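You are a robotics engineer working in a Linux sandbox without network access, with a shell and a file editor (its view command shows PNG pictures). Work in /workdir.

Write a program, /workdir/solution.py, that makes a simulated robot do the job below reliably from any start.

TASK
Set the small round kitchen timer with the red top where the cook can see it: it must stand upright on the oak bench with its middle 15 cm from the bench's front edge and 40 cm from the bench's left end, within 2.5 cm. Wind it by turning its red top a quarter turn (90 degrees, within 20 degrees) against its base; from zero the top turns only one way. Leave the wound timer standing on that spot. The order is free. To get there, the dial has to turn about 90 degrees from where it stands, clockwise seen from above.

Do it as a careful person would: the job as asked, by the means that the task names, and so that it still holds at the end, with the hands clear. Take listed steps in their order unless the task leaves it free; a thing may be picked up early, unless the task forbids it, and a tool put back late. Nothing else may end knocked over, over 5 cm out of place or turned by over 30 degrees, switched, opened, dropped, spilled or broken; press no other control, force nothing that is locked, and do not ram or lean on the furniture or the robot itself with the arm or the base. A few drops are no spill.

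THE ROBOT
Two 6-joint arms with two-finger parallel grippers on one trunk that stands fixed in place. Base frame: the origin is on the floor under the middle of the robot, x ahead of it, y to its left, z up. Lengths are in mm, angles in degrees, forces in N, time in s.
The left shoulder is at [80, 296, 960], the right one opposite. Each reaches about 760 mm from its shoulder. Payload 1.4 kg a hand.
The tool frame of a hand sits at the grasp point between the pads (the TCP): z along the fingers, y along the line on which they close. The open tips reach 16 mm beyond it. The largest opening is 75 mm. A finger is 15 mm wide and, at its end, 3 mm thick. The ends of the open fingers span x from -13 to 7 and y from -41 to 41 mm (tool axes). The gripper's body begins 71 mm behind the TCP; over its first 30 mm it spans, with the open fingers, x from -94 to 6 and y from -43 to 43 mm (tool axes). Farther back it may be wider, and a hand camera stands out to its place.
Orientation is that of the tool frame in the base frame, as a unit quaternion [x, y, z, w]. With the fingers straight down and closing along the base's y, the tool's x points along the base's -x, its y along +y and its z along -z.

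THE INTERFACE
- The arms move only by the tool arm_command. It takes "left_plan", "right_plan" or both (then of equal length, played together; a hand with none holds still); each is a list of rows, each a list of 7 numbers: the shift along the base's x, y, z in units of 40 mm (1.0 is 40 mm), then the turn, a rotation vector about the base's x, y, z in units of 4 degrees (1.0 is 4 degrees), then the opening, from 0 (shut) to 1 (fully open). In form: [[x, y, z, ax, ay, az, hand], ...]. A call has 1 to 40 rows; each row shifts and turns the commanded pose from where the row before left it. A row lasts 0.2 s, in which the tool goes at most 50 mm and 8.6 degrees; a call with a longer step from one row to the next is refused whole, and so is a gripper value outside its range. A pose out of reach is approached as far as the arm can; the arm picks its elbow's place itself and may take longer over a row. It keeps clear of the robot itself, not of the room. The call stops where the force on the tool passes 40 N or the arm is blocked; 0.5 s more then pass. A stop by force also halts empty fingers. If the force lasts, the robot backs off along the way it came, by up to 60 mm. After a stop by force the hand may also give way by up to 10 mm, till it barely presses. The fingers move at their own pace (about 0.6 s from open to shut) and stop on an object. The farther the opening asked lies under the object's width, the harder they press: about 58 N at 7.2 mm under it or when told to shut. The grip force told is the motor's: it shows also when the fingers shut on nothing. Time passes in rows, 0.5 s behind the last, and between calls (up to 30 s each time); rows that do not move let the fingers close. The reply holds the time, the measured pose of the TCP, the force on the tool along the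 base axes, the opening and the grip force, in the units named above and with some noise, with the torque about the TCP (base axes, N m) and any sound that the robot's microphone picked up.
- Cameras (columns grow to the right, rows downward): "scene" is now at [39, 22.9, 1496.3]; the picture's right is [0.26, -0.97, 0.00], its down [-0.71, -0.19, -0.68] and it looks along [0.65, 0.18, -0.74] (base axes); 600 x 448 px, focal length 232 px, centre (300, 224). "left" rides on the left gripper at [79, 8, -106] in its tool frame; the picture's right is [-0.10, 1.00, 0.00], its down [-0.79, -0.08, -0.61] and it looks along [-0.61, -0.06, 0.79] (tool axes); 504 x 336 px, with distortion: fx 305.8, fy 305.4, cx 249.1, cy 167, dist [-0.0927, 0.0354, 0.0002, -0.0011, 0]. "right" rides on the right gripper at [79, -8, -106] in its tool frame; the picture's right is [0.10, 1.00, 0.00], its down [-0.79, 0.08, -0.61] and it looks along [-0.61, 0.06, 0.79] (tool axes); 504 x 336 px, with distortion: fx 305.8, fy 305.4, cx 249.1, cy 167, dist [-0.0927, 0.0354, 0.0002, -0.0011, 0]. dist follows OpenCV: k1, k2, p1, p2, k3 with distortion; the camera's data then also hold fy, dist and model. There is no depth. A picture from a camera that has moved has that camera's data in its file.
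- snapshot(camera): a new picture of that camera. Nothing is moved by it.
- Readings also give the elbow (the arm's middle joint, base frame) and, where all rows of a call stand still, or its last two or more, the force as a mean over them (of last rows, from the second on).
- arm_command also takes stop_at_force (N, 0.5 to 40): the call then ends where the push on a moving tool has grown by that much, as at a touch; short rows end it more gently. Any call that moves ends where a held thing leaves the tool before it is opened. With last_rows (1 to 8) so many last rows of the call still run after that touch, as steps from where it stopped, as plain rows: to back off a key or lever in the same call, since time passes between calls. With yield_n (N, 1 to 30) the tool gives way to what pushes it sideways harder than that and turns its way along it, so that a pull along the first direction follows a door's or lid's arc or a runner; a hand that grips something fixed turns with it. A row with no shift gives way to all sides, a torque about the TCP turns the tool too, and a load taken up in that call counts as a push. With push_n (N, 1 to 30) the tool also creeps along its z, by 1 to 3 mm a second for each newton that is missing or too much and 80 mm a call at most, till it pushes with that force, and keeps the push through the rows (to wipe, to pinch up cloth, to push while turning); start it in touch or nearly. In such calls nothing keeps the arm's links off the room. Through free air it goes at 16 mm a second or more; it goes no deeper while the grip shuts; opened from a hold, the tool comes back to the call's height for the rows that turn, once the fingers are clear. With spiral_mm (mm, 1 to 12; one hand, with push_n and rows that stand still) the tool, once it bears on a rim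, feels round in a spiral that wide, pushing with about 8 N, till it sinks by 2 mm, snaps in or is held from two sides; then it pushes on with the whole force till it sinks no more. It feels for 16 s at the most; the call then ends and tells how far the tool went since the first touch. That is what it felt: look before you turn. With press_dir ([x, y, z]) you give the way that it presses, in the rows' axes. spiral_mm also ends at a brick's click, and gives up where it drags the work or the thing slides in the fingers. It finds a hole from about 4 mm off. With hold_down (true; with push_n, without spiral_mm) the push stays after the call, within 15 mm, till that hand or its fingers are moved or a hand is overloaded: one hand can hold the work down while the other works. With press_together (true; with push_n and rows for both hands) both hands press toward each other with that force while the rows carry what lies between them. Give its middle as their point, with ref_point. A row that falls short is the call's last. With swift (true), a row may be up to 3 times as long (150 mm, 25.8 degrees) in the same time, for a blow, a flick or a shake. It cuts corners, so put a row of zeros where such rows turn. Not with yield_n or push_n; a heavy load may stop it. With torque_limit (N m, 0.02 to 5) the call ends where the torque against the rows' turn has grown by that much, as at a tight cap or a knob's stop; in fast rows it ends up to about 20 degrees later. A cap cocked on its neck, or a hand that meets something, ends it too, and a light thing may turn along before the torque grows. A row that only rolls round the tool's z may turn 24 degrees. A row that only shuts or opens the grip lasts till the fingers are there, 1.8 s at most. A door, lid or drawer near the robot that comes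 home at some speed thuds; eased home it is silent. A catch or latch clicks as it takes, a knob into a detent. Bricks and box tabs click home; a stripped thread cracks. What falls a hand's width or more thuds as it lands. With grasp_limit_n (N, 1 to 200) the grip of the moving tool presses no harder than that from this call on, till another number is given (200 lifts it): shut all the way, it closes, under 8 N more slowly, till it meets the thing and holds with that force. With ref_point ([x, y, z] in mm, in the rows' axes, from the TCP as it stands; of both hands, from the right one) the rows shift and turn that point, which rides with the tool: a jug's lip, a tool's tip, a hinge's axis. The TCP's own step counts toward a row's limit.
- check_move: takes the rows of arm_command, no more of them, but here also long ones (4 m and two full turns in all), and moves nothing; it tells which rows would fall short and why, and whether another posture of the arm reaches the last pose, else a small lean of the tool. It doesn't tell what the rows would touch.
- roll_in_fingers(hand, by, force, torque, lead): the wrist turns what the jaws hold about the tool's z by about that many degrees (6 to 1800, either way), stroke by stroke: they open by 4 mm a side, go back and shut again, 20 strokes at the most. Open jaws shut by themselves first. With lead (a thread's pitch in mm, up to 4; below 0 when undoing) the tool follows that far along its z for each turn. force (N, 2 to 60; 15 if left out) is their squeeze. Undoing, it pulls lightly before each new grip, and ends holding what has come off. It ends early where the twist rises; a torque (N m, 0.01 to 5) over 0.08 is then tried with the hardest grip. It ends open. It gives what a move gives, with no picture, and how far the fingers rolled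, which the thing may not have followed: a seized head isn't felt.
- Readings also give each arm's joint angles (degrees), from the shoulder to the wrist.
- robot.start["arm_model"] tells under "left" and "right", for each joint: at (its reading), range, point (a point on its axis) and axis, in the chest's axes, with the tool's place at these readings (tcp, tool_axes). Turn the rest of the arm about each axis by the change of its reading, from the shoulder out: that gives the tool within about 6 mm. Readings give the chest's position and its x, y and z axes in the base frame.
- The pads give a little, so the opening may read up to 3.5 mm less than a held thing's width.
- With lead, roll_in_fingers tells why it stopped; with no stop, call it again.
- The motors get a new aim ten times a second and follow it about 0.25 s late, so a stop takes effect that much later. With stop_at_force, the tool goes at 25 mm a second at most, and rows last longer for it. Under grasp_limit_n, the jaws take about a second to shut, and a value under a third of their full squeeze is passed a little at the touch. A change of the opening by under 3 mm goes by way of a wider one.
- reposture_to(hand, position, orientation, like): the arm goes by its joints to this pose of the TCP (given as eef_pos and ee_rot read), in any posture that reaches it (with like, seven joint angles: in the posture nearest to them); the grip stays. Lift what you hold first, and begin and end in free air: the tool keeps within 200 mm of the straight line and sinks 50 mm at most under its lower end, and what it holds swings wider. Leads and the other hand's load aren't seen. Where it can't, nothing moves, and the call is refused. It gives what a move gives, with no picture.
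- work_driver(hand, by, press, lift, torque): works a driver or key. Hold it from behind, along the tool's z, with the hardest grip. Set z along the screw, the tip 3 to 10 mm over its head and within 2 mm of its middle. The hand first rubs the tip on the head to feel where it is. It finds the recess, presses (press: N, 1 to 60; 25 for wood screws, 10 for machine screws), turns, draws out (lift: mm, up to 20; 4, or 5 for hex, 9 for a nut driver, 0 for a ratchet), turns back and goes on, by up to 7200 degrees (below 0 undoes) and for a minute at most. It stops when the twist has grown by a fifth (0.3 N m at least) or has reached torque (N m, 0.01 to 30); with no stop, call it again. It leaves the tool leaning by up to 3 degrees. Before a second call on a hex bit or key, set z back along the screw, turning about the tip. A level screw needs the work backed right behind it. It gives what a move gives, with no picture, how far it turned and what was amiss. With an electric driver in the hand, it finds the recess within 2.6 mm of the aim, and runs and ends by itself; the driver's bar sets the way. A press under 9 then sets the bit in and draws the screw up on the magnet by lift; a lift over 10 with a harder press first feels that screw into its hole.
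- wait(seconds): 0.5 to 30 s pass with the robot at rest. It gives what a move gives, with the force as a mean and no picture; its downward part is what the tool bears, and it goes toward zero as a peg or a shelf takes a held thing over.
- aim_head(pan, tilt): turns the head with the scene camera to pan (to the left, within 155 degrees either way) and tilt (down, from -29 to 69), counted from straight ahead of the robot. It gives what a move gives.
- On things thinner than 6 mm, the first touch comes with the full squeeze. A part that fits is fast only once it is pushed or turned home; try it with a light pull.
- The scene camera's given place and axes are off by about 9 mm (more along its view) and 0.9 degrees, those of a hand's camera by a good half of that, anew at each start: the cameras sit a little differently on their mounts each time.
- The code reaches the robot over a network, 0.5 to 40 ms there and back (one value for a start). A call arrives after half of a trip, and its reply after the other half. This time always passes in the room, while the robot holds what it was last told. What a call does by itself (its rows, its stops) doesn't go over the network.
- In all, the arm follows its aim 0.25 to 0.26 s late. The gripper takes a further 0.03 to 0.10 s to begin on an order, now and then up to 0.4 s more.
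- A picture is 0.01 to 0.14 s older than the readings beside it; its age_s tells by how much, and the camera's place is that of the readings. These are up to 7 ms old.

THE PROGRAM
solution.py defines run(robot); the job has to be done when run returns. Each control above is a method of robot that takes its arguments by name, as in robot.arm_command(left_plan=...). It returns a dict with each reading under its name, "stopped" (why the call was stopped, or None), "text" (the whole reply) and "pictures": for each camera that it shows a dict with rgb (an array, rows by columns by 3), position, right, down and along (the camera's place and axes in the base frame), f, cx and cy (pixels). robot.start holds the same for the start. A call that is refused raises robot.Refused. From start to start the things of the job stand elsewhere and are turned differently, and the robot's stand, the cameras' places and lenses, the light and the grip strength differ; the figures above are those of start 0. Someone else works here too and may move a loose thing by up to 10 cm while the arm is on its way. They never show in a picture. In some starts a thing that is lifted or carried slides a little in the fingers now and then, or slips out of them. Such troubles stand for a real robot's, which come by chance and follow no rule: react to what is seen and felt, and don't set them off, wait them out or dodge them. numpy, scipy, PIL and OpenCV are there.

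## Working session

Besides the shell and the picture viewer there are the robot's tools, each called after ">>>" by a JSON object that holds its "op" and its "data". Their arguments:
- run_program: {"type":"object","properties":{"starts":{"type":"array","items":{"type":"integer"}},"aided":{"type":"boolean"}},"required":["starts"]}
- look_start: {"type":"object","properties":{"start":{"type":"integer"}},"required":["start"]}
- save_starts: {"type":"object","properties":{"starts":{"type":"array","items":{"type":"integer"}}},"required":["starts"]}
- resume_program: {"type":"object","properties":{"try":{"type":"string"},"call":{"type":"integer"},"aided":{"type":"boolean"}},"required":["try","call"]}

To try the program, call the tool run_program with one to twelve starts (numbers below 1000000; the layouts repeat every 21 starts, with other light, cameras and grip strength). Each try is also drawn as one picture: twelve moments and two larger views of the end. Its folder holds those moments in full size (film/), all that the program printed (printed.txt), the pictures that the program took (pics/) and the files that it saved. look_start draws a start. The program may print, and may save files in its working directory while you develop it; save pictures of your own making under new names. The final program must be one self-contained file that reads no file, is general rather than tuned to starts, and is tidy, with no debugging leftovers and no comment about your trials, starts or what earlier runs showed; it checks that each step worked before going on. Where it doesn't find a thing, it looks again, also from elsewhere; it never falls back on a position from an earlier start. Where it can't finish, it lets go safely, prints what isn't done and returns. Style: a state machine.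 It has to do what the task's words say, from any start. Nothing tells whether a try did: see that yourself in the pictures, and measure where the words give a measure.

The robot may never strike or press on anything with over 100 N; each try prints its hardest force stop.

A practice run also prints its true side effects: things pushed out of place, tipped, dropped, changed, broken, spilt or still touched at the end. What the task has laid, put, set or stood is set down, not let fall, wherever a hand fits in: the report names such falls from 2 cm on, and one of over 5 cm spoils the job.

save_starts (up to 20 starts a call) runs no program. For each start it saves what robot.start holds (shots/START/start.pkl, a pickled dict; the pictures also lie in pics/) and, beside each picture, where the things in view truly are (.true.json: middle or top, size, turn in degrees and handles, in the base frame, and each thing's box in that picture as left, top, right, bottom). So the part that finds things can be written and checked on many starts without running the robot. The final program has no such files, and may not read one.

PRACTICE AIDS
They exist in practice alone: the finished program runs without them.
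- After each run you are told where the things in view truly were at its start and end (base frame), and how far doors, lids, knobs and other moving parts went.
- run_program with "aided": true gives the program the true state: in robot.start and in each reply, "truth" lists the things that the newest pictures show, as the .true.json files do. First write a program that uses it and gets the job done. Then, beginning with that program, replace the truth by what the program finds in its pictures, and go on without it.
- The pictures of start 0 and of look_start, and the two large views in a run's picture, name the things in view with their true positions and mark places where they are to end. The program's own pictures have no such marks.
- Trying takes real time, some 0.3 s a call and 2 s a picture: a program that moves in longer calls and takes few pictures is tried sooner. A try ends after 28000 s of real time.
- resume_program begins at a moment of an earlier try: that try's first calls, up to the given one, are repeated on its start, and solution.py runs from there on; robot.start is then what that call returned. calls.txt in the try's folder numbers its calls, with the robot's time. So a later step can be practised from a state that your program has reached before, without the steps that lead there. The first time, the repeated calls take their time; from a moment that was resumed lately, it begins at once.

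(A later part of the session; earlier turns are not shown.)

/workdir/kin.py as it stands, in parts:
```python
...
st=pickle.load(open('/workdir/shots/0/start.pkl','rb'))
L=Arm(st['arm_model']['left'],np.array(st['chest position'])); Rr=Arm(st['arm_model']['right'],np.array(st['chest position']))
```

View /workdir/pics/z.png

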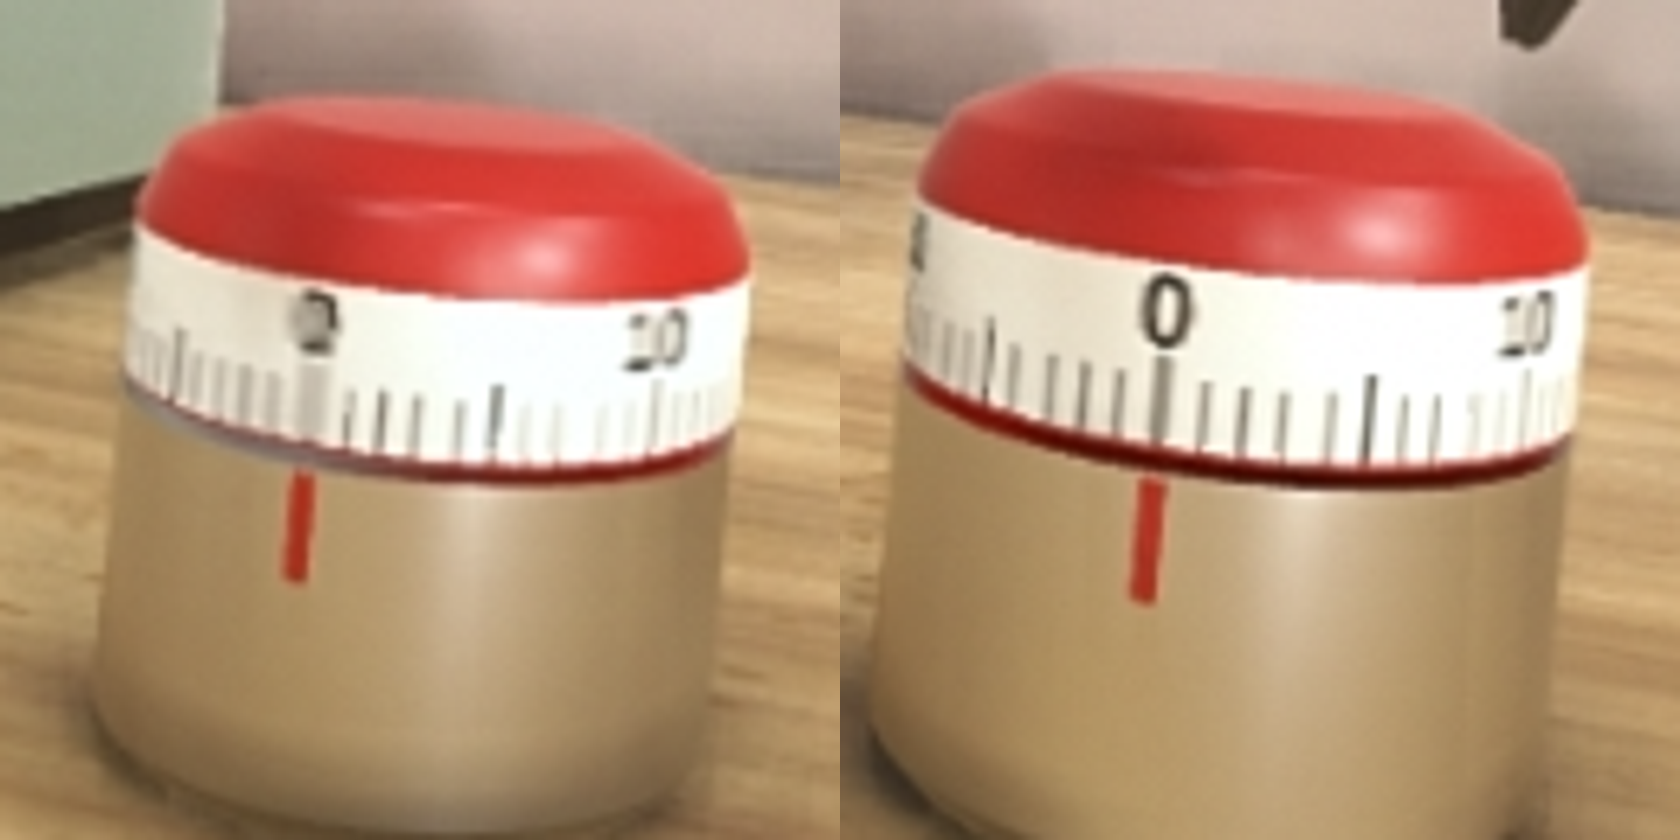

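```bash
cd /workdir; cat > vis.py <<'E'
import numpy as np, cv2, json
from scipy.spatial.transform import Rotation as Rot
from scipy.optimize import least_squares
from scipy.ndimage import map_coordinates, gaussian_filter
UP=np.array([0,0,1.])
def unit(v): return v/np.linalg.norm(v,axis=-1,keepdims=True)
class View:
    def __init__(s,pic,shift=np.zeros(3)):
        s.rgb=np.asarray(pic['rgb'],np.float32)
        s.R=np.array([pic['right'],pic['down'],pic['along']],float)
        s.pos=np.array(pic['position'],float)+s.R.T@shift
        s.K=np.array([[pic['f'],0,pic['cx']],[0,pic.get('fy',pic['f']),pic['cy']],[0,0,1.]])
        s.dist=np.array(pic.get('dist',np.zeros(5)),float)
    def project(s,P):
        c=(np.asarray(P,float)-s.pos)@s.R.T
        x,y=c[...,0]/c[...,2],c[...,1]/c[...,2]
        k1,k2,p1,p2,k3=s.dist; r2=x*x+y*y; g=1+r2*(k1+r2*(k2+r2*k3))
        u=x*g+2*p1*x*y+p2*(r2+2*x*x); v=y*g+p1*(r2+2*y*y)+2*p2*x*y
        return np.stack([u*s.K[0,0]+s.K[0,2],v*s.K[1,1]+s.K[1,2]],-1)
    def rays(s,px):
        n=cv2.undistortPoints(np.asarray(px,float).reshape(-1,1,2),s.K,s.dist)[:,0]
        return unit(np.c_[n,np.ones(len(n))]@s.R)
    def on_level(s,px,z):
        d=s.rays(px); return s.pos+d*((z-s.pos[2])/d[:,2:])
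    def sample(s,px,img=None):
        img=s.rgb if img is None else img
        px=np.asarray(px,np.float32); sh=px.shape[:-1]
        o=cv2.remap(img,px.reshape(-1,sh[-1],2),None,cv2.INTER_LINEAR,borderMode=cv2.BORDER_REPLICATE)
        return o.reshape(sh+img.shape[2:])
    def inside(s,px,m=2):
        h,w=s.rgb.shape[:2]
        return (px[...,0]>m)&(px[...,0]<w-1-m)&(px[...,1]>m)&(px[...,1]<h-1-m)
def load(f):
    p=json.load(open(f.replace('.png','.json'))); p['rgb']=cv2.imread(f)[...,::-1].copy(); return p
def redness(rgb):
    r,g,b=np.moveaxis(rgb,-1,0)
    return (r-g-np.abs(g-b))/(r+g+20)
CAP=np.array([[31,50.],[30.2,53.5],[28.5,57],[25,59.6],[20,62.],[10,62.5]])
BAND_LOW=35.5
def ring(r,z,a): return np.c_[r*np.cos(a),r*np.sin(a),np.full(len(a),z)]
def place(x,local):
    return x[:3]+(local-[0,0,50])@Rot.from_rotvec([x[3],x[4],0],degrees=True).as_matrix().T
def outline(v,x,cap=CAP,low=BAND_LOW):
    a=np.radians(np.arange(0,360,5.))
    loc=np.vstack([ring(r,z,a) for r,z in cap]); px=v.project(place(x,loc))
    h=cv2.convexHull(px.astype(np.float32),returnPoints=False)[:,0]
    t=unit(unit(np.roll(px[h],-1,0)-px[h])+unit(px[h]-np.roll(px[h],1,0))); n=t[:,::-1]*[1,-1]
    n*=np.sign(np.sum(n*(px[h]-px[h].mean(0)),1))[:,None]
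    return h,loc[h],px[h],n
def edges(v,img,px,n,reach):
    s=np.arange(-reach-1,reach+1.01,.25)
    prof=v.sample(px[:,None]+n[:,None]*s[:,None],img)
    g=prof[:,:-6]-prof[:,6:]; k=np.argmax(g,1); i=np.arange(len(k))
    w=np.clip(g-.6*g[i,k][:,None],0,None)*(np.abs(np.arange(g.shape[1])-k[:,None])<6)
    off=(w*s[3:-3]).sum(1)/(w.sum(1)+1e-9)
    return px+n*off[:,None],g[i,k],prof
E
cat > t1.py <<'E'
from vis import *
import matplotlib; matplotlib.use('Agg')
E
python3 t1.py; python3 - <<'E'
from vis import *
from PIL import Image
R='runs/004_start0/pics/'
ims=[]
for f in ['005_right','010_right','014_right']:
    v=View(load(R+f+'.png')); r=redness(v.rgb); ims.append(np.clip(r*400+60,0,255)[::-1,::-1])
Image.fromarray(np.hstack(ims).astype(np.uint8)).save('pics/z.png')
E
```

```text
Traceback (most recent call last):
  File "/workdir/t1.py", line 2, in <module>
    import matplotlib; matplotlib.use('Agg')
    ^^^^^^^^^^^^^^^^^
ModuleNotFoundError: No module named 'matplotlib'
```

View /workdir/pics/z.png

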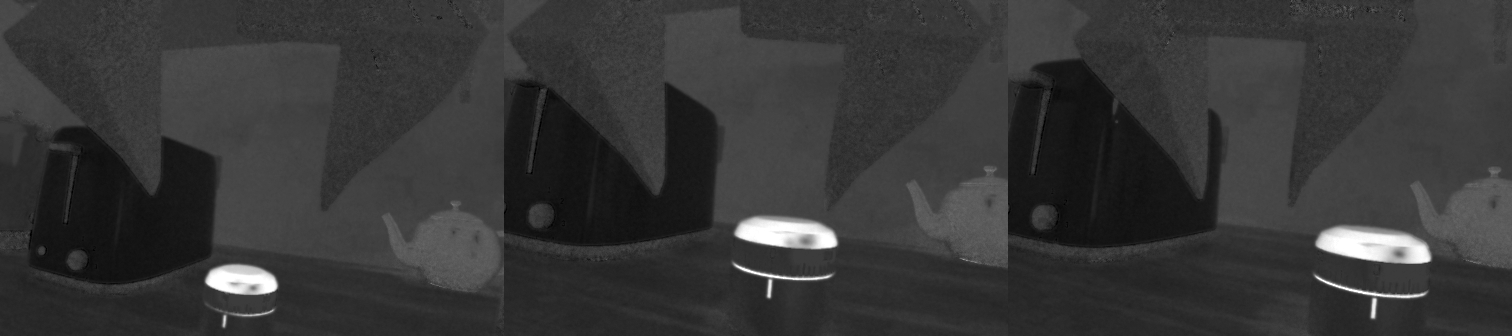

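```bash
cd /workdir; cat >> vis.py <<'E'
def red_blobs(v,thr=.33):
    m=((redness(cv2.GaussianBlur(v.rgb,(0,0),.8))>thr)&(v.rgb[...,0]>50)).astype(np.uint8)
    n,lab,st,cen=cv2.connectedComponentsWithStats(m)
    out=[]
    for i in np.argsort(-st[1:,4])[:6]+1:
        if st[i,4]<30: break
        px=np.argwhere(lab==i)[:,::-1].astype(np.float32)
        hull=cv2.convexHull(px)[:,0]; d=v.rays(hull); mid=unit(v.rays(px[::3]).mean(0))
        side=unit(np.cross(mid,UP)); w=np.ptp(d@side/(d@mid))+.5/v.K[0,0]
        out.append((v.pos+mid*62/w,st[i,4],mid))
    return out
def measure(v,x,reach,cap=CAP,low=BAND_LOW):
    r,g,b=np.moveaxis(v.rgb,-1,0); red=r-g-np.abs(g-b)
    h,loc,px,n=outline(v,x,cap,low)
    e,c,prof=edges(v,red,px,n,reach)
    ok=(c>12)&v.inside(e,3)
    lum=v.sample(px[:,None]+n[:,None]*np.array([2.5]),r)[:,0]
    cam=Rot.from_rotvec([x[3],x[4],0],degrees=True).inv().apply(v.pos-x[:3])
    a=np.arctan2(cam[1],cam[0])+np.radians(np.arange(-66,67,3.))
    loc2=ring(31,low,a); px2=v.project(place(x,loc2)); n2=unit(np.gradient(px2,axis=0))[:,::-1]*[1,-1]
    n2*=np.sign(np.sum(n2*(v.project(place(x,loc2-UP))-px2),1))[:,None]
    e2,c2,_=edges(v,g,px2,n2,reach); ok2=(c2>25)&v.inside(e2,3)
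    return h[ok],loc[ok],e[ok],n[ok],a[ok2],e2[ok2],n2[ok2],ok.mean(),ok2.mean()
def fit(v,p,cap=CAP,low=BAND_LOW,tilt_sd=5.):
    x=np.r_[p,0,0]
    size=62*v.K[0,0]/np.linalg.norm(p-v.pos)
    for reach in np.maximum(1.5,size*np.array([.1,.06,.04,.025,.02])):
        h,loc,e,n,a,e2,n2,f1,f2=measure(v,x,reach,cap,low)
        L=np.vstack([loc,ring(31,low,a)]); E=np.vstack([e,e2]); N=np.vstack([n,n2])
        def res(y): return np.r_[np.sum((v.project(place(y,L))-E)*N,1),y[3:]/tilt_sd]
        s=least_squares(res,x,loss='cauchy',f_scale=max(.4,reach/5)); x=s.x
    return x,s.fun[:-2],(f1,f2),E,v.project(place(x,L))
def draw(v,x,E,P,f,scale=6):
    c=v.project(x[:3]); r=int(50*v.K[0,0]/np.linalg.norm(x[:3]-v.pos)); scale=480/(2*r)
    M=np.array([[scale,0,240-scale*c[0]],[0,scale,240-scale*c[1]]])
    im=cv2.warpAffine(v.rgb.astype(np.uint8),M,(480,480),flags=cv2.INTER_CUBIC)
    for p in E: cv2.circle(im,tuple(np.round(M@[*p,1]).astype(int).tolist()),1,(0,255,0),-1)
    for p in P: cv2.circle(im,tuple(np.round(M@[*p,1]).astype(int).tolist()),1,(0,0,255),-1)
    a=np.radians(np.arange(0,360,10.))
    for p in v.project(place(x,np.vstack([ring(31,0,a),ring(31,34,a)]))): cv2.circle(im,tuple(np.round(M@[*p,1]).astype(int).tolist()),1,(0,255,255),-1)
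    return im if 'scene' in f else im[::-1,::-1]
E
cat > t1.py <<'E'
from vis import *
from PIL import Image
import time
np.set_printoptions(precision=2,suppress=True,linewidth=200)
R='runs/004_start0/pics/'
ims=[]
for f in ['005_right','008_right','010_right','014_right','016_right','000_scene']:
    v=View(load(R+f+'.png')); b=red_blobs(v); t=time.time()
    x,r,fr,E,P=fit(v,b[0][0]-[0,0,5]); print(f,b[0][0],x,np.median(abs(r)),fr,time.time()-t)
    ims.append(draw(v,x,E,P,f))
Image.fromarray(np.vstack([np.hstack(ims[:3]),np.hstack(ims[3:])])).save('pics/z.png')
E
python3 t1.py
```

```text
005_right [ 652.46 -123.81  958.27] [ 644.32 -127.    957.57    0.38    0.29] 0.1017303945796976 (np.float64(1.0), np.float64(1.0)) 0.08154129981994629
008_right [ 650.19 -127.18  961.7 ] [ 645.83 -129.27  959.2     0.79   -0.2 ] 0.12179243066706807 (np.float64(1.0), np.float64(1.0)) 0.09153962135314941
010_right [ 649.51 -153.53  960.53] [ 644.88 -155.37  957.51    0.68   -0.16] 0.12742890329676942 (np.float64(1.0), np.float64(1.0)) 0.08400607109069824
014_right [ 649.27 -203.25  959.29] [ 645.35 -202.35  956.59    0.72   -0.04] 0.12172313647249648 (np.float64(1.0), np.float64(1.0)) 0.08159565925598145
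016_right [ 648.68 -203.66  959.58] [ 645.55 -203.    956.76    0.66   -0.09] 0.15060222685499003 (np.float64(1.0), np.float64(1.0)) 0.08369946479797363
000_scene [ 738.97 -160.87  869.45] [ 663.46 -141.54  934.      1.49    2.06] 0.16662688829899905 (np.float64(1.0), np.float64(1.0)) 0.09498310089111328
```

View /workdir/pics/z.png

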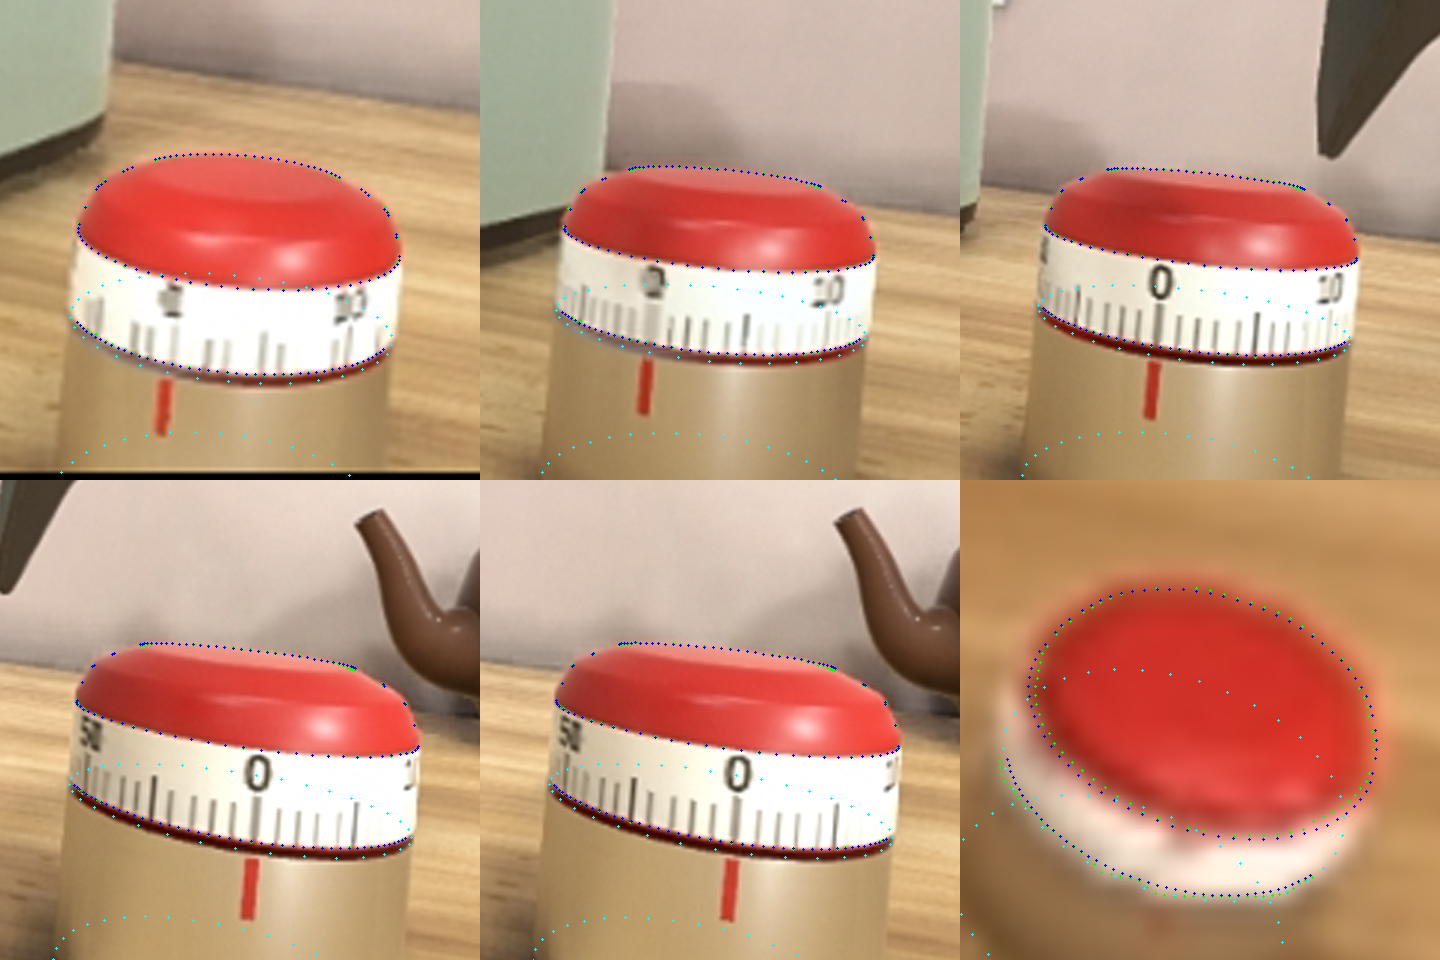

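```bash
cd /workdir; cat > t2.py <<'E'
from vis import *
from PIL import Image
import pickle
rows=[]
for h in('left','right'):
  for side in(-1,1):
    ims=[]
    for s in [0,1,3,5,7,8,10,13]:
        st=pickle.load(open(f'shots/{s}/start.pkl','rb')); v=View(st['pictures'][h])
        R=Rot.from_quat(st[h+'_ee_rot']).as_matrix(); p=np.array(st[h+'_eef_pos'])
        c=v.project(p+R@[0,side*38,12])
        sc=3;M=np.array([[sc,0,100-sc*c[0]],[0,sc,80-sc*c[1]]])
        im=cv2.warpAffine(v.rgb.astype(np.uint8),M,(200,240),flags=cv2.INTER_CUBIC); cv2.circle(im,(100,80),2,(0,255,0),-1); ims.append(im)
        if side==1: print(h,s,np.round(R.T@(v.pos-p),1),np.round(v.R@R,3).ravel(),v.K[0,0],v.K[0,2],v.K[1,2],v.dist,v.rgb.shape)
    rows.append(np.hstack(ims))
Image.fromarray(np.vstack(rows)).save('pics/z.png')
E
python3 t2.py
```

```text
left 0 [  80.5    8.1 -105.8] [-0.097  0.995  0.    -0.788 -0.077 -0.611 -0.608 -0.06   0.792] 305.8 249.1 167.0 [-0.0927  0.0354  0.0002 -0.0011  0.    ] (336, 504, 3)
left 1 [  79.2    8.5 -105.7] [-0.098  0.995 -0.001 -0.788 -0.078 -0.611 -0.608 -0.06   0.791] 305.8 249.1 167.0 [-0.0927  0.0354  0.0002 -0.0011  0.    ] (336, 504, 3)
left 3 [  80.4    6.3 -105.6] [-0.097  0.995 -0.001 -0.787 -0.078 -0.612 -0.609 -0.059  0.791] 305.8 249.1 167.0 [-0.0927  0.0354  0.0002 -0.0011  0.    ] (336, 504, 3)
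left 5 [  79.4    9.  -105.6] [-0.098  0.995  0.001 -0.787 -0.077 -0.612 -0.609 -0.06   0.791] 305.8 249.1 167.0 [-0.0927  0.0354  0.0002 -0.0011  0.    ] (336, 504, 3)
left 7 [  78.2    7.3 -105.6] [-0.097  0.995 -0.002 -0.786 -0.078 -0.614 -0.611 -0.058  0.789] 305.8 249.1 167.0 [-0.0927  0.0354  0.0002 -0.0011  0.    ] (336, 504, 3)
left 8 [  80.4    6.4 -105.3] [-0.098  0.995  0.    -0.786 -0.077 -0.613 -0.61  -0.06   0.79 ] 305.8 249.1 167.0 [-0.0927  0.0354  0.0002 -0.0011  0.    ] (336, 504, 3)
left 10 [  78.3    8.2 -105.6] [-0.098  0.995 -0.001 -0.787 -0.078 -0.613 -0.61  -0.06   0.79 ] 305.8 249.1 167.0 [-0.0927  0.0354  0.0002 -0.0011  0.    ] (336, 504, 3)
left 13 [  78.9    8.9 -105.7] [-0.099  0.995 -0.    -0.787 -0.078 -0.612 -0.609 -0.06   0.791] 305.8 249.1 167.0 [-0.0927  0.0354  0.0002 -0.0011  0.    ] (336, 504, 3)
right 0 [  79.4   -8.4 -106.2] [ 0.098  0.995  0.    -0.788  0.078 -0.61  -0.607  0.06   0.792] 305.8 249.1 167.0 [-0.0927  0.0354  0.0002 -0.0011  0.    ] (336, 504, 3)
right 1 [  79.4   -7.7 -106.2] [ 0.096  0.995  0.002 -0.788  0.077 -0.611 -0.609  0.057  0.791] 305.8 249.1 167.0 [-0.0927  0.0354  0.0002 -0.0011  0.    ] (336, 504, 3)
right 3 [  78.9   -7.6 -105.9] [ 0.097  0.995 -0.001 -0.787  0.076 -0.613 -0.61   0.06   0.79 ] 305.8 249.1 167.0 [-0.0927  0.0354  0.0002 -0.0011  0.    ] (336, 504, 3)
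right 5 [  79.5   -8.4 -106.4] [ 0.098  0.995  0.    -0.788  0.078 -0.611 -0.608  0.06   0.791] 305.8 249.1 167.0 [-0.0927  0.0354  0.0002 -0.0011  0.    ] (336, 504, 3)
right 7 [  80.1   -7.6 -105.9] [ 0.097  0.995 -0.    -0.786  0.077 -0.614 -0.611  0.06   0.789] 305.8 249.1 167.0 [-0.0927  0.0354  0.0002 -0.0011  0.    ] (336, 504, 3)
right 8 [  79.    -7.7 -106.1] [ 0.097  0.995  0.001 -0.787  0.077 -0.612 -0.609  0.058  0.791] 305.8 249.1 167.0 [-0.0927  0.0354  0.0002 -0.0011  0.    ] (336, 504, 3)
right 10 [  80.   -8. -106.] [ 0.098  0.995 -0.001 -0.787  0.077 -0.613 -0.61   0.061  0.79 ] 305.8 249.1 167.0 [-0.0927  0.0354  0.0002 -0.0011  0.    ] (336, 504, 3)
right 13 [  79.6   -8.  -106.5] [ 0.097  0.995 -0.    -0.787  0.077 -0.612 -0.609  0.059  0.791] 305.8 249.1 167.0 [-0.0927  0.0354  0.0002 -0.0011  0.    ] (336, 504, 3)
```

View /workdir/pics/z.png

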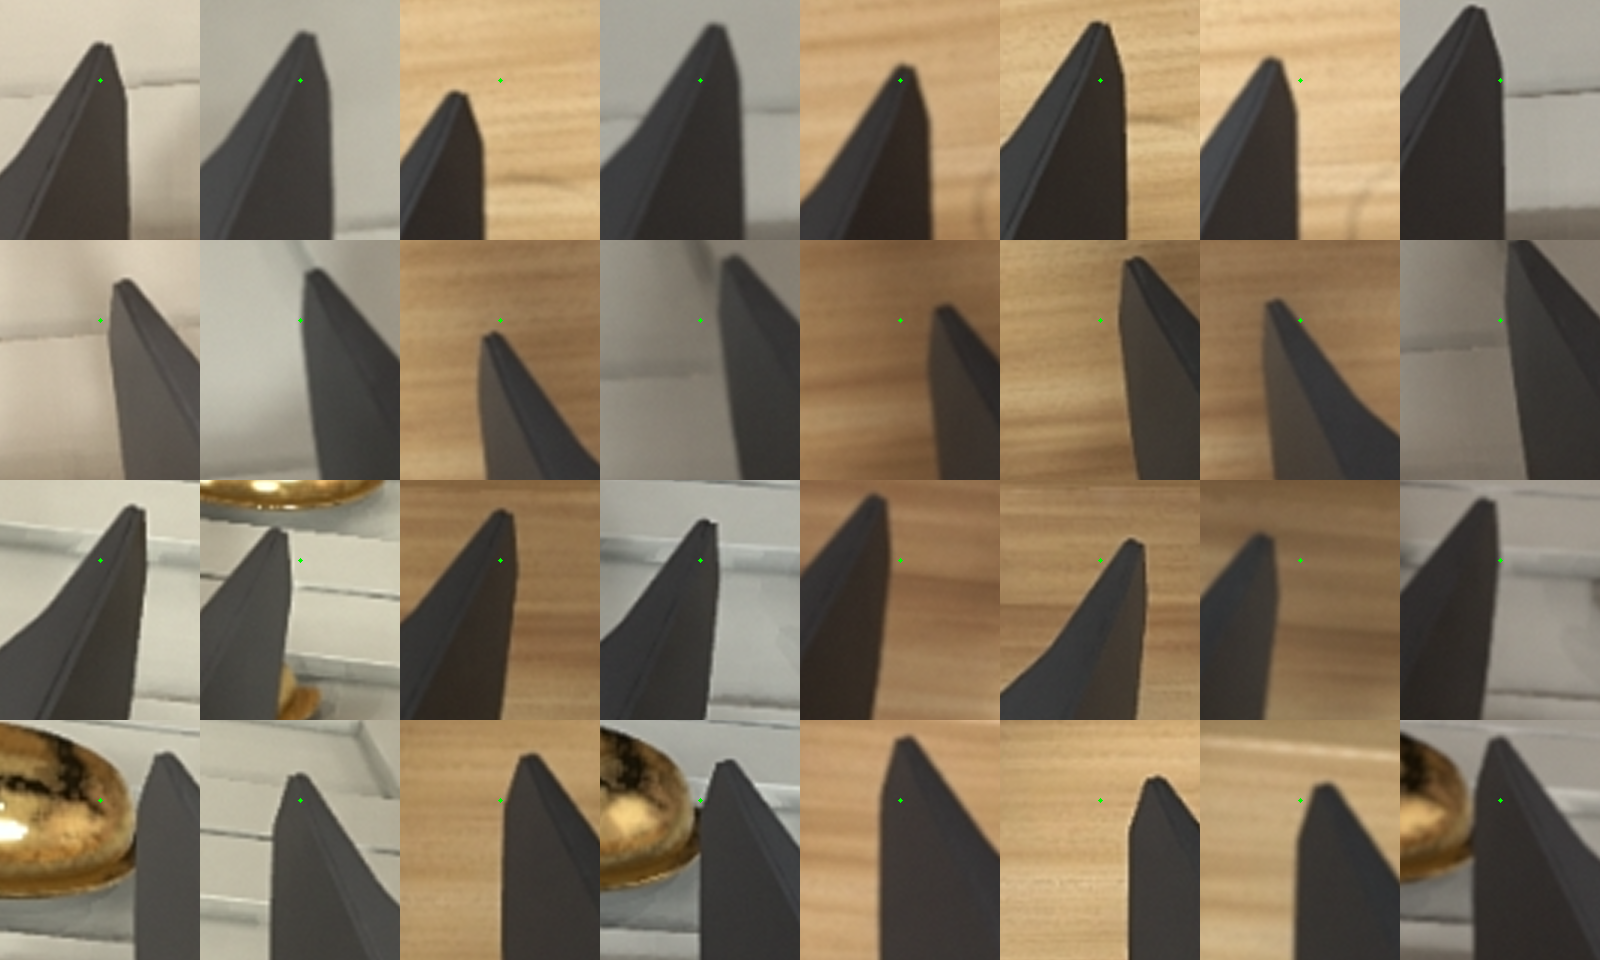

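```bash
cd /workdir; cat >> vis.py <<'E'
def tip_pixel(v,near,reach=34):
    x0,y0=np.round(near).astype(int)
    g=cv2.GaussianBlur(v.rgb[...,0],(0,0),.7)[y0-reach:y0+2*reach,x0-reach:x0+reach]
    g=cv2.resize(g,None,fx=4,fy=4,interpolation=cv2.INTER_LINEAR)
    dark=np.percentile(g[-4*reach//2:],20); light=np.median(g[:4*reach//2])
    m=cv2.morphologyEx((g<(dark+light)/2).astype(np.uint8),cv2.MORPH_OPEN,cv2.getStructuringElement(cv2.MORPH_ELLIPSE,(13,13)))
    n,lab=cv2.connectedComponents(m)
    i=np.bincount(lab[-1],minlength=2)[1:].argmax()+1
    ys,xs=np.nonzero(lab==i); top=ys<ys.min()+8
    return (np.array([xs[top].mean(),ys.min()])-1.5)/4+[x0-reach,y0-reach],light/dark
E
cat > t2.py <<'E'
from vis import *
from PIL import Image
import pickle
np.set_printoptions(precision=2,suppress=True,linewidth=200)
rows=[]
for h in('left','right'):
  for side in(-1,1):
    ims=[];P=[];C=[];PX=[]
    for s in range(40):
        st=pickle.load(open(f'shots/{s}/start.pkl','rb')); v=View(st['pictures'][h])
        R=Rot.from_quat(st[h+'_ee_rot']).as_matrix(); p=np.array(st[h+'_eef_pos'])
        c,q=tip_pixel(v,v.project(p+R@[5,side*38,16]))
        d=v.rays(c)[0]@R; o=R.T@(v.pos-p); P.append(o+d*(16-o[2])/d[2]); C.append(o); PX.append(c)
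        sc=2;M=np.array([[sc,0,20-sc*c[0]],[0,sc,20-sc*c[1]]])
        im=cv2.warpAffine(v.rgb.astype(np.uint8),M,(40,70),flags=cv2.INTER_CUBIC); cv2.circle(im,(20,20),1,(0,255,0),-1); ims.append(im)
    P=np.array(P); print(h,side,P.mean(0),np.median(P,0),P.std(0),np.mean(C,0),np.mean(PX,0),np.std(PX,0))
    if side==1: print('sep',(P-P0)[:,1].round(1),(P-P0)[:,0].round(1))
    P0=P
    rows.append(np.hstack(ims))
Image.fromarray(np.vstack(rows)).save('pics/z.png')
E
python3 t2.py
```

```text
left -1 [  5.28 -39.93  16.  ] [  5.94 -40.12  16.  ] [3.86 3.93 0.  ] [  79.45    7.67 -105.67] [164.6  140.82] [6.79 6.63]
left 1 [ 6.19 39.14 16.  ] [ 6.26 38.29 16.  ] [4.58 3.92 0.  ] [  79.45    7.67 -105.67] [332.95 124.96] [7.72 8.5 ]
sep [80.1 77.5 80.3 85.8 77.6 78.  78.  84.2 81.  80.2 78.2 85.3 83.8 81.  74.  76.9 79.4 77.  74.3 80.7 82.9 74.6 78.  79.6 77.3 75.  77.6 79.6 79.3 75.8 80.3 74.5 85.5 75.8 82.2 81.3 75.9 78.5 74.4
 81.6] [ 0.2  0.4 -0.5 -0.6 -0.3  1.1  1.6 -0.3  0.2  0.1 -0.6  0.3  0.8  0.5  0.2  1.4  0.2  0.1  1.5 -0.1  1.1 -1.  -0.2 -0.  -0.4  0.6  0.1  0.5  0.8 -0.2 -0.1  0.3  0.5  0.8  0.1 -0.1  1.  10.6 16.3
  0. ]
right -1 [  5.97 -40.21  16.  ] [  5.7  -40.52  16.  ] [3.91 3.18 0.  ] [  79.52   -7.82 -106.2 ] [163.48 124.86] [7.12 7.1 ]
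right 1 [ 6.2  36.37 16.  ] [ 5.84 37.79 16.  ] [3.49 6.68 0.  ] [  79.52   -7.82 -106.2 ] [326.72 138.19] [13.27  6.39]
sep [81.1 80.5 64.2 80.6 62.9 79.8 74.  79.8 81.4 74.6 87.9 74.9 76.  77.2 77.8 79.2 62.1 79.5 82.7 78.6 81.4 79.7 86.7 64.6 75.9 61.4 82.8 76.2 78.4 78.6 78.6 77.6 79.9 76.8 77.6 75.  71.9 66.4 80.3
 78.6] [-0.1 -1.2  3.9 -0.2  5.2  0.7 -0.1  0.4  1.   0.1 -1.4 -0.5 -0.2  0.7  0.5 -0.  -0.6  0.4  0.2 -1.  -0.2  0.3 -6.2  1.3 -1.2  5.9 -0.4  0.2  0.1  0.4 -0.9 -0.7 -0.9 -0.4  0.1  0.2 -0.4  5.1 -0.
 -0.7]
```

View /workdir/pics/z.png

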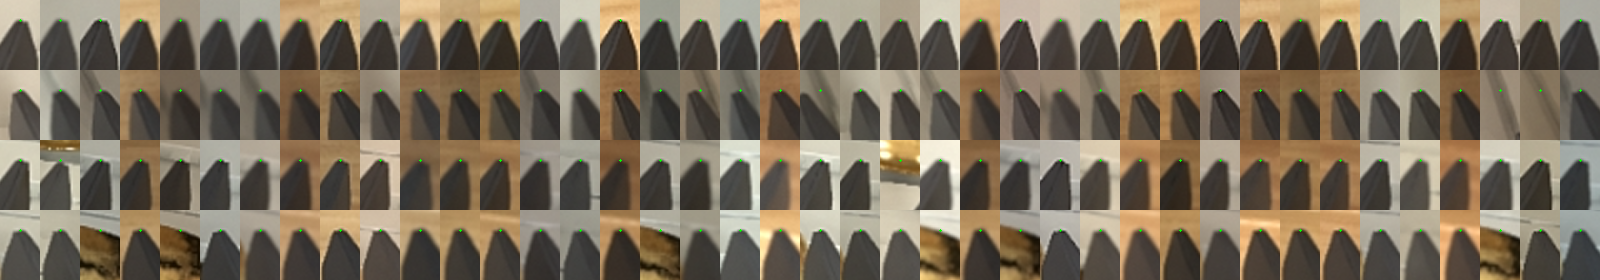

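```bash
cd /workdir; cat > rob.py <<'E'
from vis import *
np.set_printoptions(precision=1,suppress=True,linewidth=200)
def toolR(head,pitch,roll=0):
    h,p=np.radians([head,pitch]); d=np.array([np.cos(h),np.sin(h),0])
    z=d*np.cos(p)-UP*np.sin(p); y=np.cross(UP,d); x=np.cross(y,z)
    return np.c_[x,y,z]@Rot.from_euler('z',roll,degrees=True).as_matrix()
def truth(r,name):
    l=[x for x in r.get('truth',[]) if x['name']==name]; return l[0] if l else {}
def tt(r):
    t=truth(r,'kitchen timer'); return (t.get('centre'),'yaw',t.get('yaw'),'tilt',t.get('tilt'),'dial',truth(r,'dial').get('now'))
class Hand:
    def __init__(s,robot,h):
        s.robot=robot; s.h=h; s.take(robot.start); s.sync(); s.g=1; s.shift=np.zeros(3)
        s.sh=np.array([60,300 if h=='left' else -300])
    def take(s,r):
        s.r=r; s.pos=np.array(r[s.h+'_eef_pos']); s.R=Rot.from_quat(r[s.h+'_ee_rot']).as_matrix()
    def sync(s): s.cp,s.cR=s.pos.copy(),s.R.copy()
    def bearing(s,p): return np.degrees(np.arctan2(*(np.array(p[:2])-s.sh)[::-1]))
    def path(s,poses,g=None,**kw):
        if g is not None: s.g=g
        rows=[]
        for p,R in poses:
            rows.append([*((p-s.cp)/40),*(Rot.from_matrix(R@s.cR.T).as_rotvec(degrees=True)/4),s.g]); s.cp,s.cR=p,R
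        r=s.robot.arm_command(**{s.h+'_plan':rows},**kw); s.take(r); h=s.h
        print('%.1f'%r['t'],h,s.cp,'err',s.pos-s.cp,Rot.from_matrix(s.R@s.cR.T).as_rotvec(degrees=True),'F',r[h+'_wrist_force'],r[h+'_wrist_torque'],'gap',r[h+'_finger_gap'],r[h+'_grip_force'],r['stopped'],kw,tt(r))
        extra=[l for l in r['text'].split('\n') if not l.startswith(('t:','left_','right_','chest','head','left joints','right joints'))]
        if extra: print('   ',extra)
        return r
    def move(s,p=None,R=None,g=None,step=30,hold=0,**kw):
        p=s.cp if p is None else np.array(p,float); R=s.cR if R is None else R
        rv=Rot.from_matrix(R@s.cR.T).as_rotvec(degrees=True)
        n=int(max(1,np.ceil(np.linalg.norm(p-s.cp)/step),np.ceil(np.linalg.norm(rv)/6)))
        return s.path([(s.cp+(p-s.cp)*k/n,Rot.from_rotvec(rv*k/n,degrees=True).as_matrix()@s.cR) for k in range(1,n+1)]+[(p,R)]*hold,g,**kw)
    def view(s):
        r=s.robot.snapshot(camera=s.h); s.last=r
        if s.h+'_eef_pos' in r: s.take(r)
        return View(r['pictures'][s.h],s.shift)
    def calibrate(s):
        s.shift=np.zeros(3); v=s.view()
        T=s.pos+np.array([[5.8,-39.3,16],[5.8,39.3,16]])@s.R.T
        px=np.array([tip_pixel(v,p)[0] for p in v.project(T)])
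        o=least_squares(lambda d:(v.project(T-v.R.T@d)-px).ravel(),np.zeros(3)); s.shift=o.x
        print('calib',s.h,o.x,o.fun)
    def timer(s):
        v=s.view(); b=red_blobs(v)
        x,r,fr,E,P=fit(v,b[0][0]-[0,0,5]); print('  timer',x,'tool',s.R.T@(x[:3]-s.pos),'res %.2f'%np.median(abs(r)),np.array(fr),tt(s.last))
        return x
E
cat > solution.py <<'E'
import sys; sys.path.insert(0,'/workdir')
from rob import *
def run(robot):
    L,H=Hand(robot,'left'),Hand(robot,'right')
    T=np.array(truth(robot.start,'dial')['centre'])
    H.move([*H.cp[:2],1020]); H.move([420,-250,1040],toolR(10,70)); H.calibrate()
    hd=H.bearing(T)+40; R=toolR(hd,60)
    H.move(T-R[:,2]*90,R); x=H.timer()
    H.move(x[:3]-R[:,2]*50,R); x=H.timer(); robot.wait(seconds=3); x=H.timer()
    def grab(x,R):
        goal=x[:3]+[0,0,4]+unit(R[:,2]*[1,1,0])*3
        H.move(goal-R[:,2]*40,R,g=1); x=H.timer(); goal=x[:3]+[0,0,4]+unit(R[:,2]*[1,1,0])*3
        H.move(H.cp+(goal-R[:,2]*40-H.pos)*.8); x=H.timer()
        H.move(H.cp+goal-H.pos,step=10); x=H.timer()
        H.move(H.cp+goal-H.pos,step=10); x=H.timer()
        H.move(g=0,hold=4); x=H.timer(); return x
    x=grab(x,R)
    def turn(a,**kw):
        c=x[:3]+H.cp-H.pos; n=int(abs(a)//4)
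        H.path([(c+Rot.from_euler('z',-a*k/n,degrees=True).apply(H.cp-c),Rot.from_euler('z',-a*k/n,degrees=True).as_matrix()@H.cR) for k in range(1,n+1)],**kw); H.timer()
    turn(20)
    H.move(H.cp-[0,0,5],hold=2); turn(20)
    H.move(H.cp-[0,0,5],hold=2); turn(20)
    H.move(H.cp-[0,0,5],hold=2); turn(20)
    H.move(H.cp+[0,0,15],hold=2); H.move(g=1,hold=3); H.timer()
    H.move(H.cp-H.cR[:,2]*60); H.timer()
    robot.wait(seconds=30); H.timer(); print(robot.wait(seconds=30)['text']); H.timer()
E
```

```text
(no output)
```

>>> {"op": "run_program", "data": {"starts": [9], "aided": true}}

```text
start 9: the program ran to its end; ended at 93 s after 39 calls; force stops 0; side effects: none; picture: runs/005_start9/film.png
truly, at the start (base frame, mm): kitchen timer middle [520.0, -180.0, 921.0], turned -90.0 degrees; oak bench middle [720.0, -370.0, 887.0], turned -90.0 degrees; dial middle [520.0, -180.0, 952.0], turned to 0.0 degrees (shut 0.0, open 355.0); top drawer middle [567.0, -350.0, 779.0], slid to 0.0 (shut 0.0, open 475.0); second drawer middle [567.0, -350.0, 635.0], slid to 0.0 (shut 0.0, open 475.0); pepper mill middle [650.0, -300.0, 981.0], turned -90.0 degrees; kettle switch middle [673.0, 303.0, 942.0], turned to 0.0 degrees (shut 0.0, open 14.0); bench cupboard door middle [369.0, 237.0, 510.0], turned to 0.0 degrees (shut 0.0, open 108.0); toaster browning dial middle [652.0, 50.0, 942.0], turned to 100.0 degrees (shut 0.0, open 250.0); pepper mill head middle [650.0, -300.0, 1087.0], turned to -0.0 degrees (shut 0.0, open 360.0)
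truly, at the end (base frame, mm): kitchen timer middle [517.0, -185.0, 921.0], turned -102.0 degrees; oak bench middle [720.0, -370.0, 887.0], turned -90.0 degrees; dial middle [517.0, -185.0, 952.0], turned to 61.3 degrees (shut 0.0, open 355.0); pepper mill middle [650.0, -300.0, 981.0], turned -90.0 degrees; toaster browning dial middle [652.0, 50.0, 942.0], turned to 100.0 degrees (shut 0.0, open 250.0); top drawer middle [567.0, -350.0, 779.0], slid to 0.0 (shut 0.0, open 475.0); toaster lever middle [761.0, 80.0, 1030.0], slid to -0.0 (shut 0.0, open 76.0); kettle switch middle [673.0, 303.0, 942.0], turned to 0.0 degrees (shut 0.0, open 14.0); bench cupboard door middle [369.0, 237.0, 510.0], turned to 0.0 degrees (shut 0.0, open 108.0); toaster middle [792.0, 80.0, 999.0], turned -90.0 degrees; second drawer middle [567.0, -350.0, 635.0], slid to 0.0 (shut 0.0, open 475.0)
truly, parts that move: dial turns from 0 (shut) to 355 (open) degrees: 0 at the start, 0 to 67.9 on the way, 61.3 at the end; top drawer slides from 0 (shut) to 475 (open) mm: 0 at the start, 0 to 0 on the way, 0 at the end; second drawer slides from 0 (shut) to 475 (open) mm: 0 at the start, 0 to 0 on the way, 0 at the end; kettle switch turns from 0 (shut) to 14 (open) degrees: 0 at the start, 0 to 0 on the way, 0 at the end; bench cupboard door turns from 0 (shut) to 108 (open) degrees: 0 at the start, 0 to 0 on the way, 0 at the end; toaster browning dial turns from 0 (shut) to 250 (open) degrees: 100 at the start, 100 to 100 on the way, 100 at the end; pepper mill head turns from 0 (shut) to 360 (open) degrees: -0 at the start, -0 to -0 on the way, -0 at the end; toaster lever slides from 0 (shut) to 76 (open) mm: -0 at the start, -0 to -0 on the way, -0 at the end
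3.9 -0.1 20.6] [ 0.9 -2.5  0.3] F [-0.4, -1.1, 6.1] [0.16, 0.26, 0.11] gap 60.9 50.9 None {} ([523.0, -180.0, 921.0], 'yaw', -94.0, 'tilt', 0, 'dial', 55.1)
26.5 right [ 523.8 -181.2  937.3] err [ 7.  -1.1 20. ] [ 0.2 -3.6  0.3] F [-8.4, -4.3, 2.3] [-0.03, 0.16, 0.1] gap 60.9 51.1 None {} ([526.0, -183.0, 921.0], 'yaw', -102.0, 'tilt', 0, 'dial', 67.9)
  timer [ 526.8 -180.   953.9    1.5   -0.9] tool [5.7 0.3 0.4] res 0.32 [0.9 1. ] ([526.0, -183.0, 921.0], 'yaw', -102.0, 'tilt', 0, 'dial', 67.9)
27.7 right [ 523.8 -181.2  952.3] err [-0.8 -3.4  6.5] [-0.3 -1.  -0.1] F [-5.4, -3.6, -0.5] [-0.01, -0.09, 0.01] gap 60.9 51.1 None {} ([516.0, -185.0, 922.0], 'yaw', -102.0, 'tilt', 3, 'dial', 67.8)
30.1 right [ 523.8 -181.2  952.3] err [-0.5 -4.5  6.9] [-0.5 -1.  -0.3] F [-0.5, 0.3, -0.4] [0.0, -0.02, -0.01] gap 75.0 0.0 None {} ([517.0, -185.0, 921.0], 'yaw', -102.0, 'tilt', 0, 'dial', 67.5)
  timer [ 518.1 -183.6  954.7    1.2   -0.9] tool [ 7.1 -0.4  0.9] res 0.35 [1. 1.] ([517.0, -185.0, 921.0], 'yaw', -102.0, 'tilt', 0, 'dial', 67.5)
31.4 right [ 496.7 -168.3 1004.3] err [-1.2 -0.3 -9.1] [-0.1  1.1  0.2] F [0.5, -0.9, -2.4] [0.08, -0.04, 0.08] gap 75.0 0.0 None {} ([517.0, -185.0, 921.0], 'yaw', -102.0, 'tilt', 0, 'dial', 67.4)
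  timer [ 518.1 -182.   955.3    1.1   -1.1] tool [-3.5 -2.1 47.6] res 0.17 [1. 1.] ([517.0, -185.0, 921.0], 'yaw', -102.0, 'tilt', 0, 'dial', 67.4)
  timer [ 518.1 -182.1  954.9    1.    -1. ] tool [-3.3 -2.2 48. ] res 0.16 [1. 1.] ([517.0, -185.0, 921.0], 'yaw', -102.0, 'tilt', 0, 'dial', 64.3)
t: 92.6
left_eef_pos: [297.5, 246.1, 889.0]
left_ee_rot: [0.001, 1.0, 0.002, -0.002]
left_wrist_force: [-1.1, -0.1, -0.1]
left_mean force: [0.02, 0.08, -0.02]
left_wrist_torque: [-0.01, 0.03, 0.03]
left_finger_gap: 75.2
left_grip_force: 0.1
left_joint angles: [10.9, 7.2, 0.0, 118.1, 55.0, 90.1, 10.8]
left_elbow: [112.2, 290.4, 1222.0]
right_eef_pos: [495.4, -167.2, 998.9]
right_ee_rot: [0.21, 0.944, -0.056, 0.248]
right_wrist_force: [1.9, 0.8, 0.2]
right_mean force: [1.77, 0.38, -0.33]
right_wrist_torque: [0.02, 0.01, 0.02]
right_finger_gap: 75.0
right_grip_force: 0.0
right_joint angles: [20.9, 29.2, 0.0, 64.6, 64.9, 110.8, 42.0]
right_elbow: [200.8, -248.6, 1189.5]
chest position: [-0.0, -0.1, 959.8]
chest axes: [[1.0, 0.0, 0.0], [0.0, 1.0, 0.0], [0.0, 0.0, 1.0]]
head pan, tilt: [14.6, 55.3]
  timer [ 518.4 -182.3  954.8    1.1   -1. ] tool [-3.6 -2.3 48.2] res 0.15 [1. 1.] ([517.0, -185.0, 921.0], 'yaw', -102.0, 'tilt', 0, 'dial', 61.3)
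```

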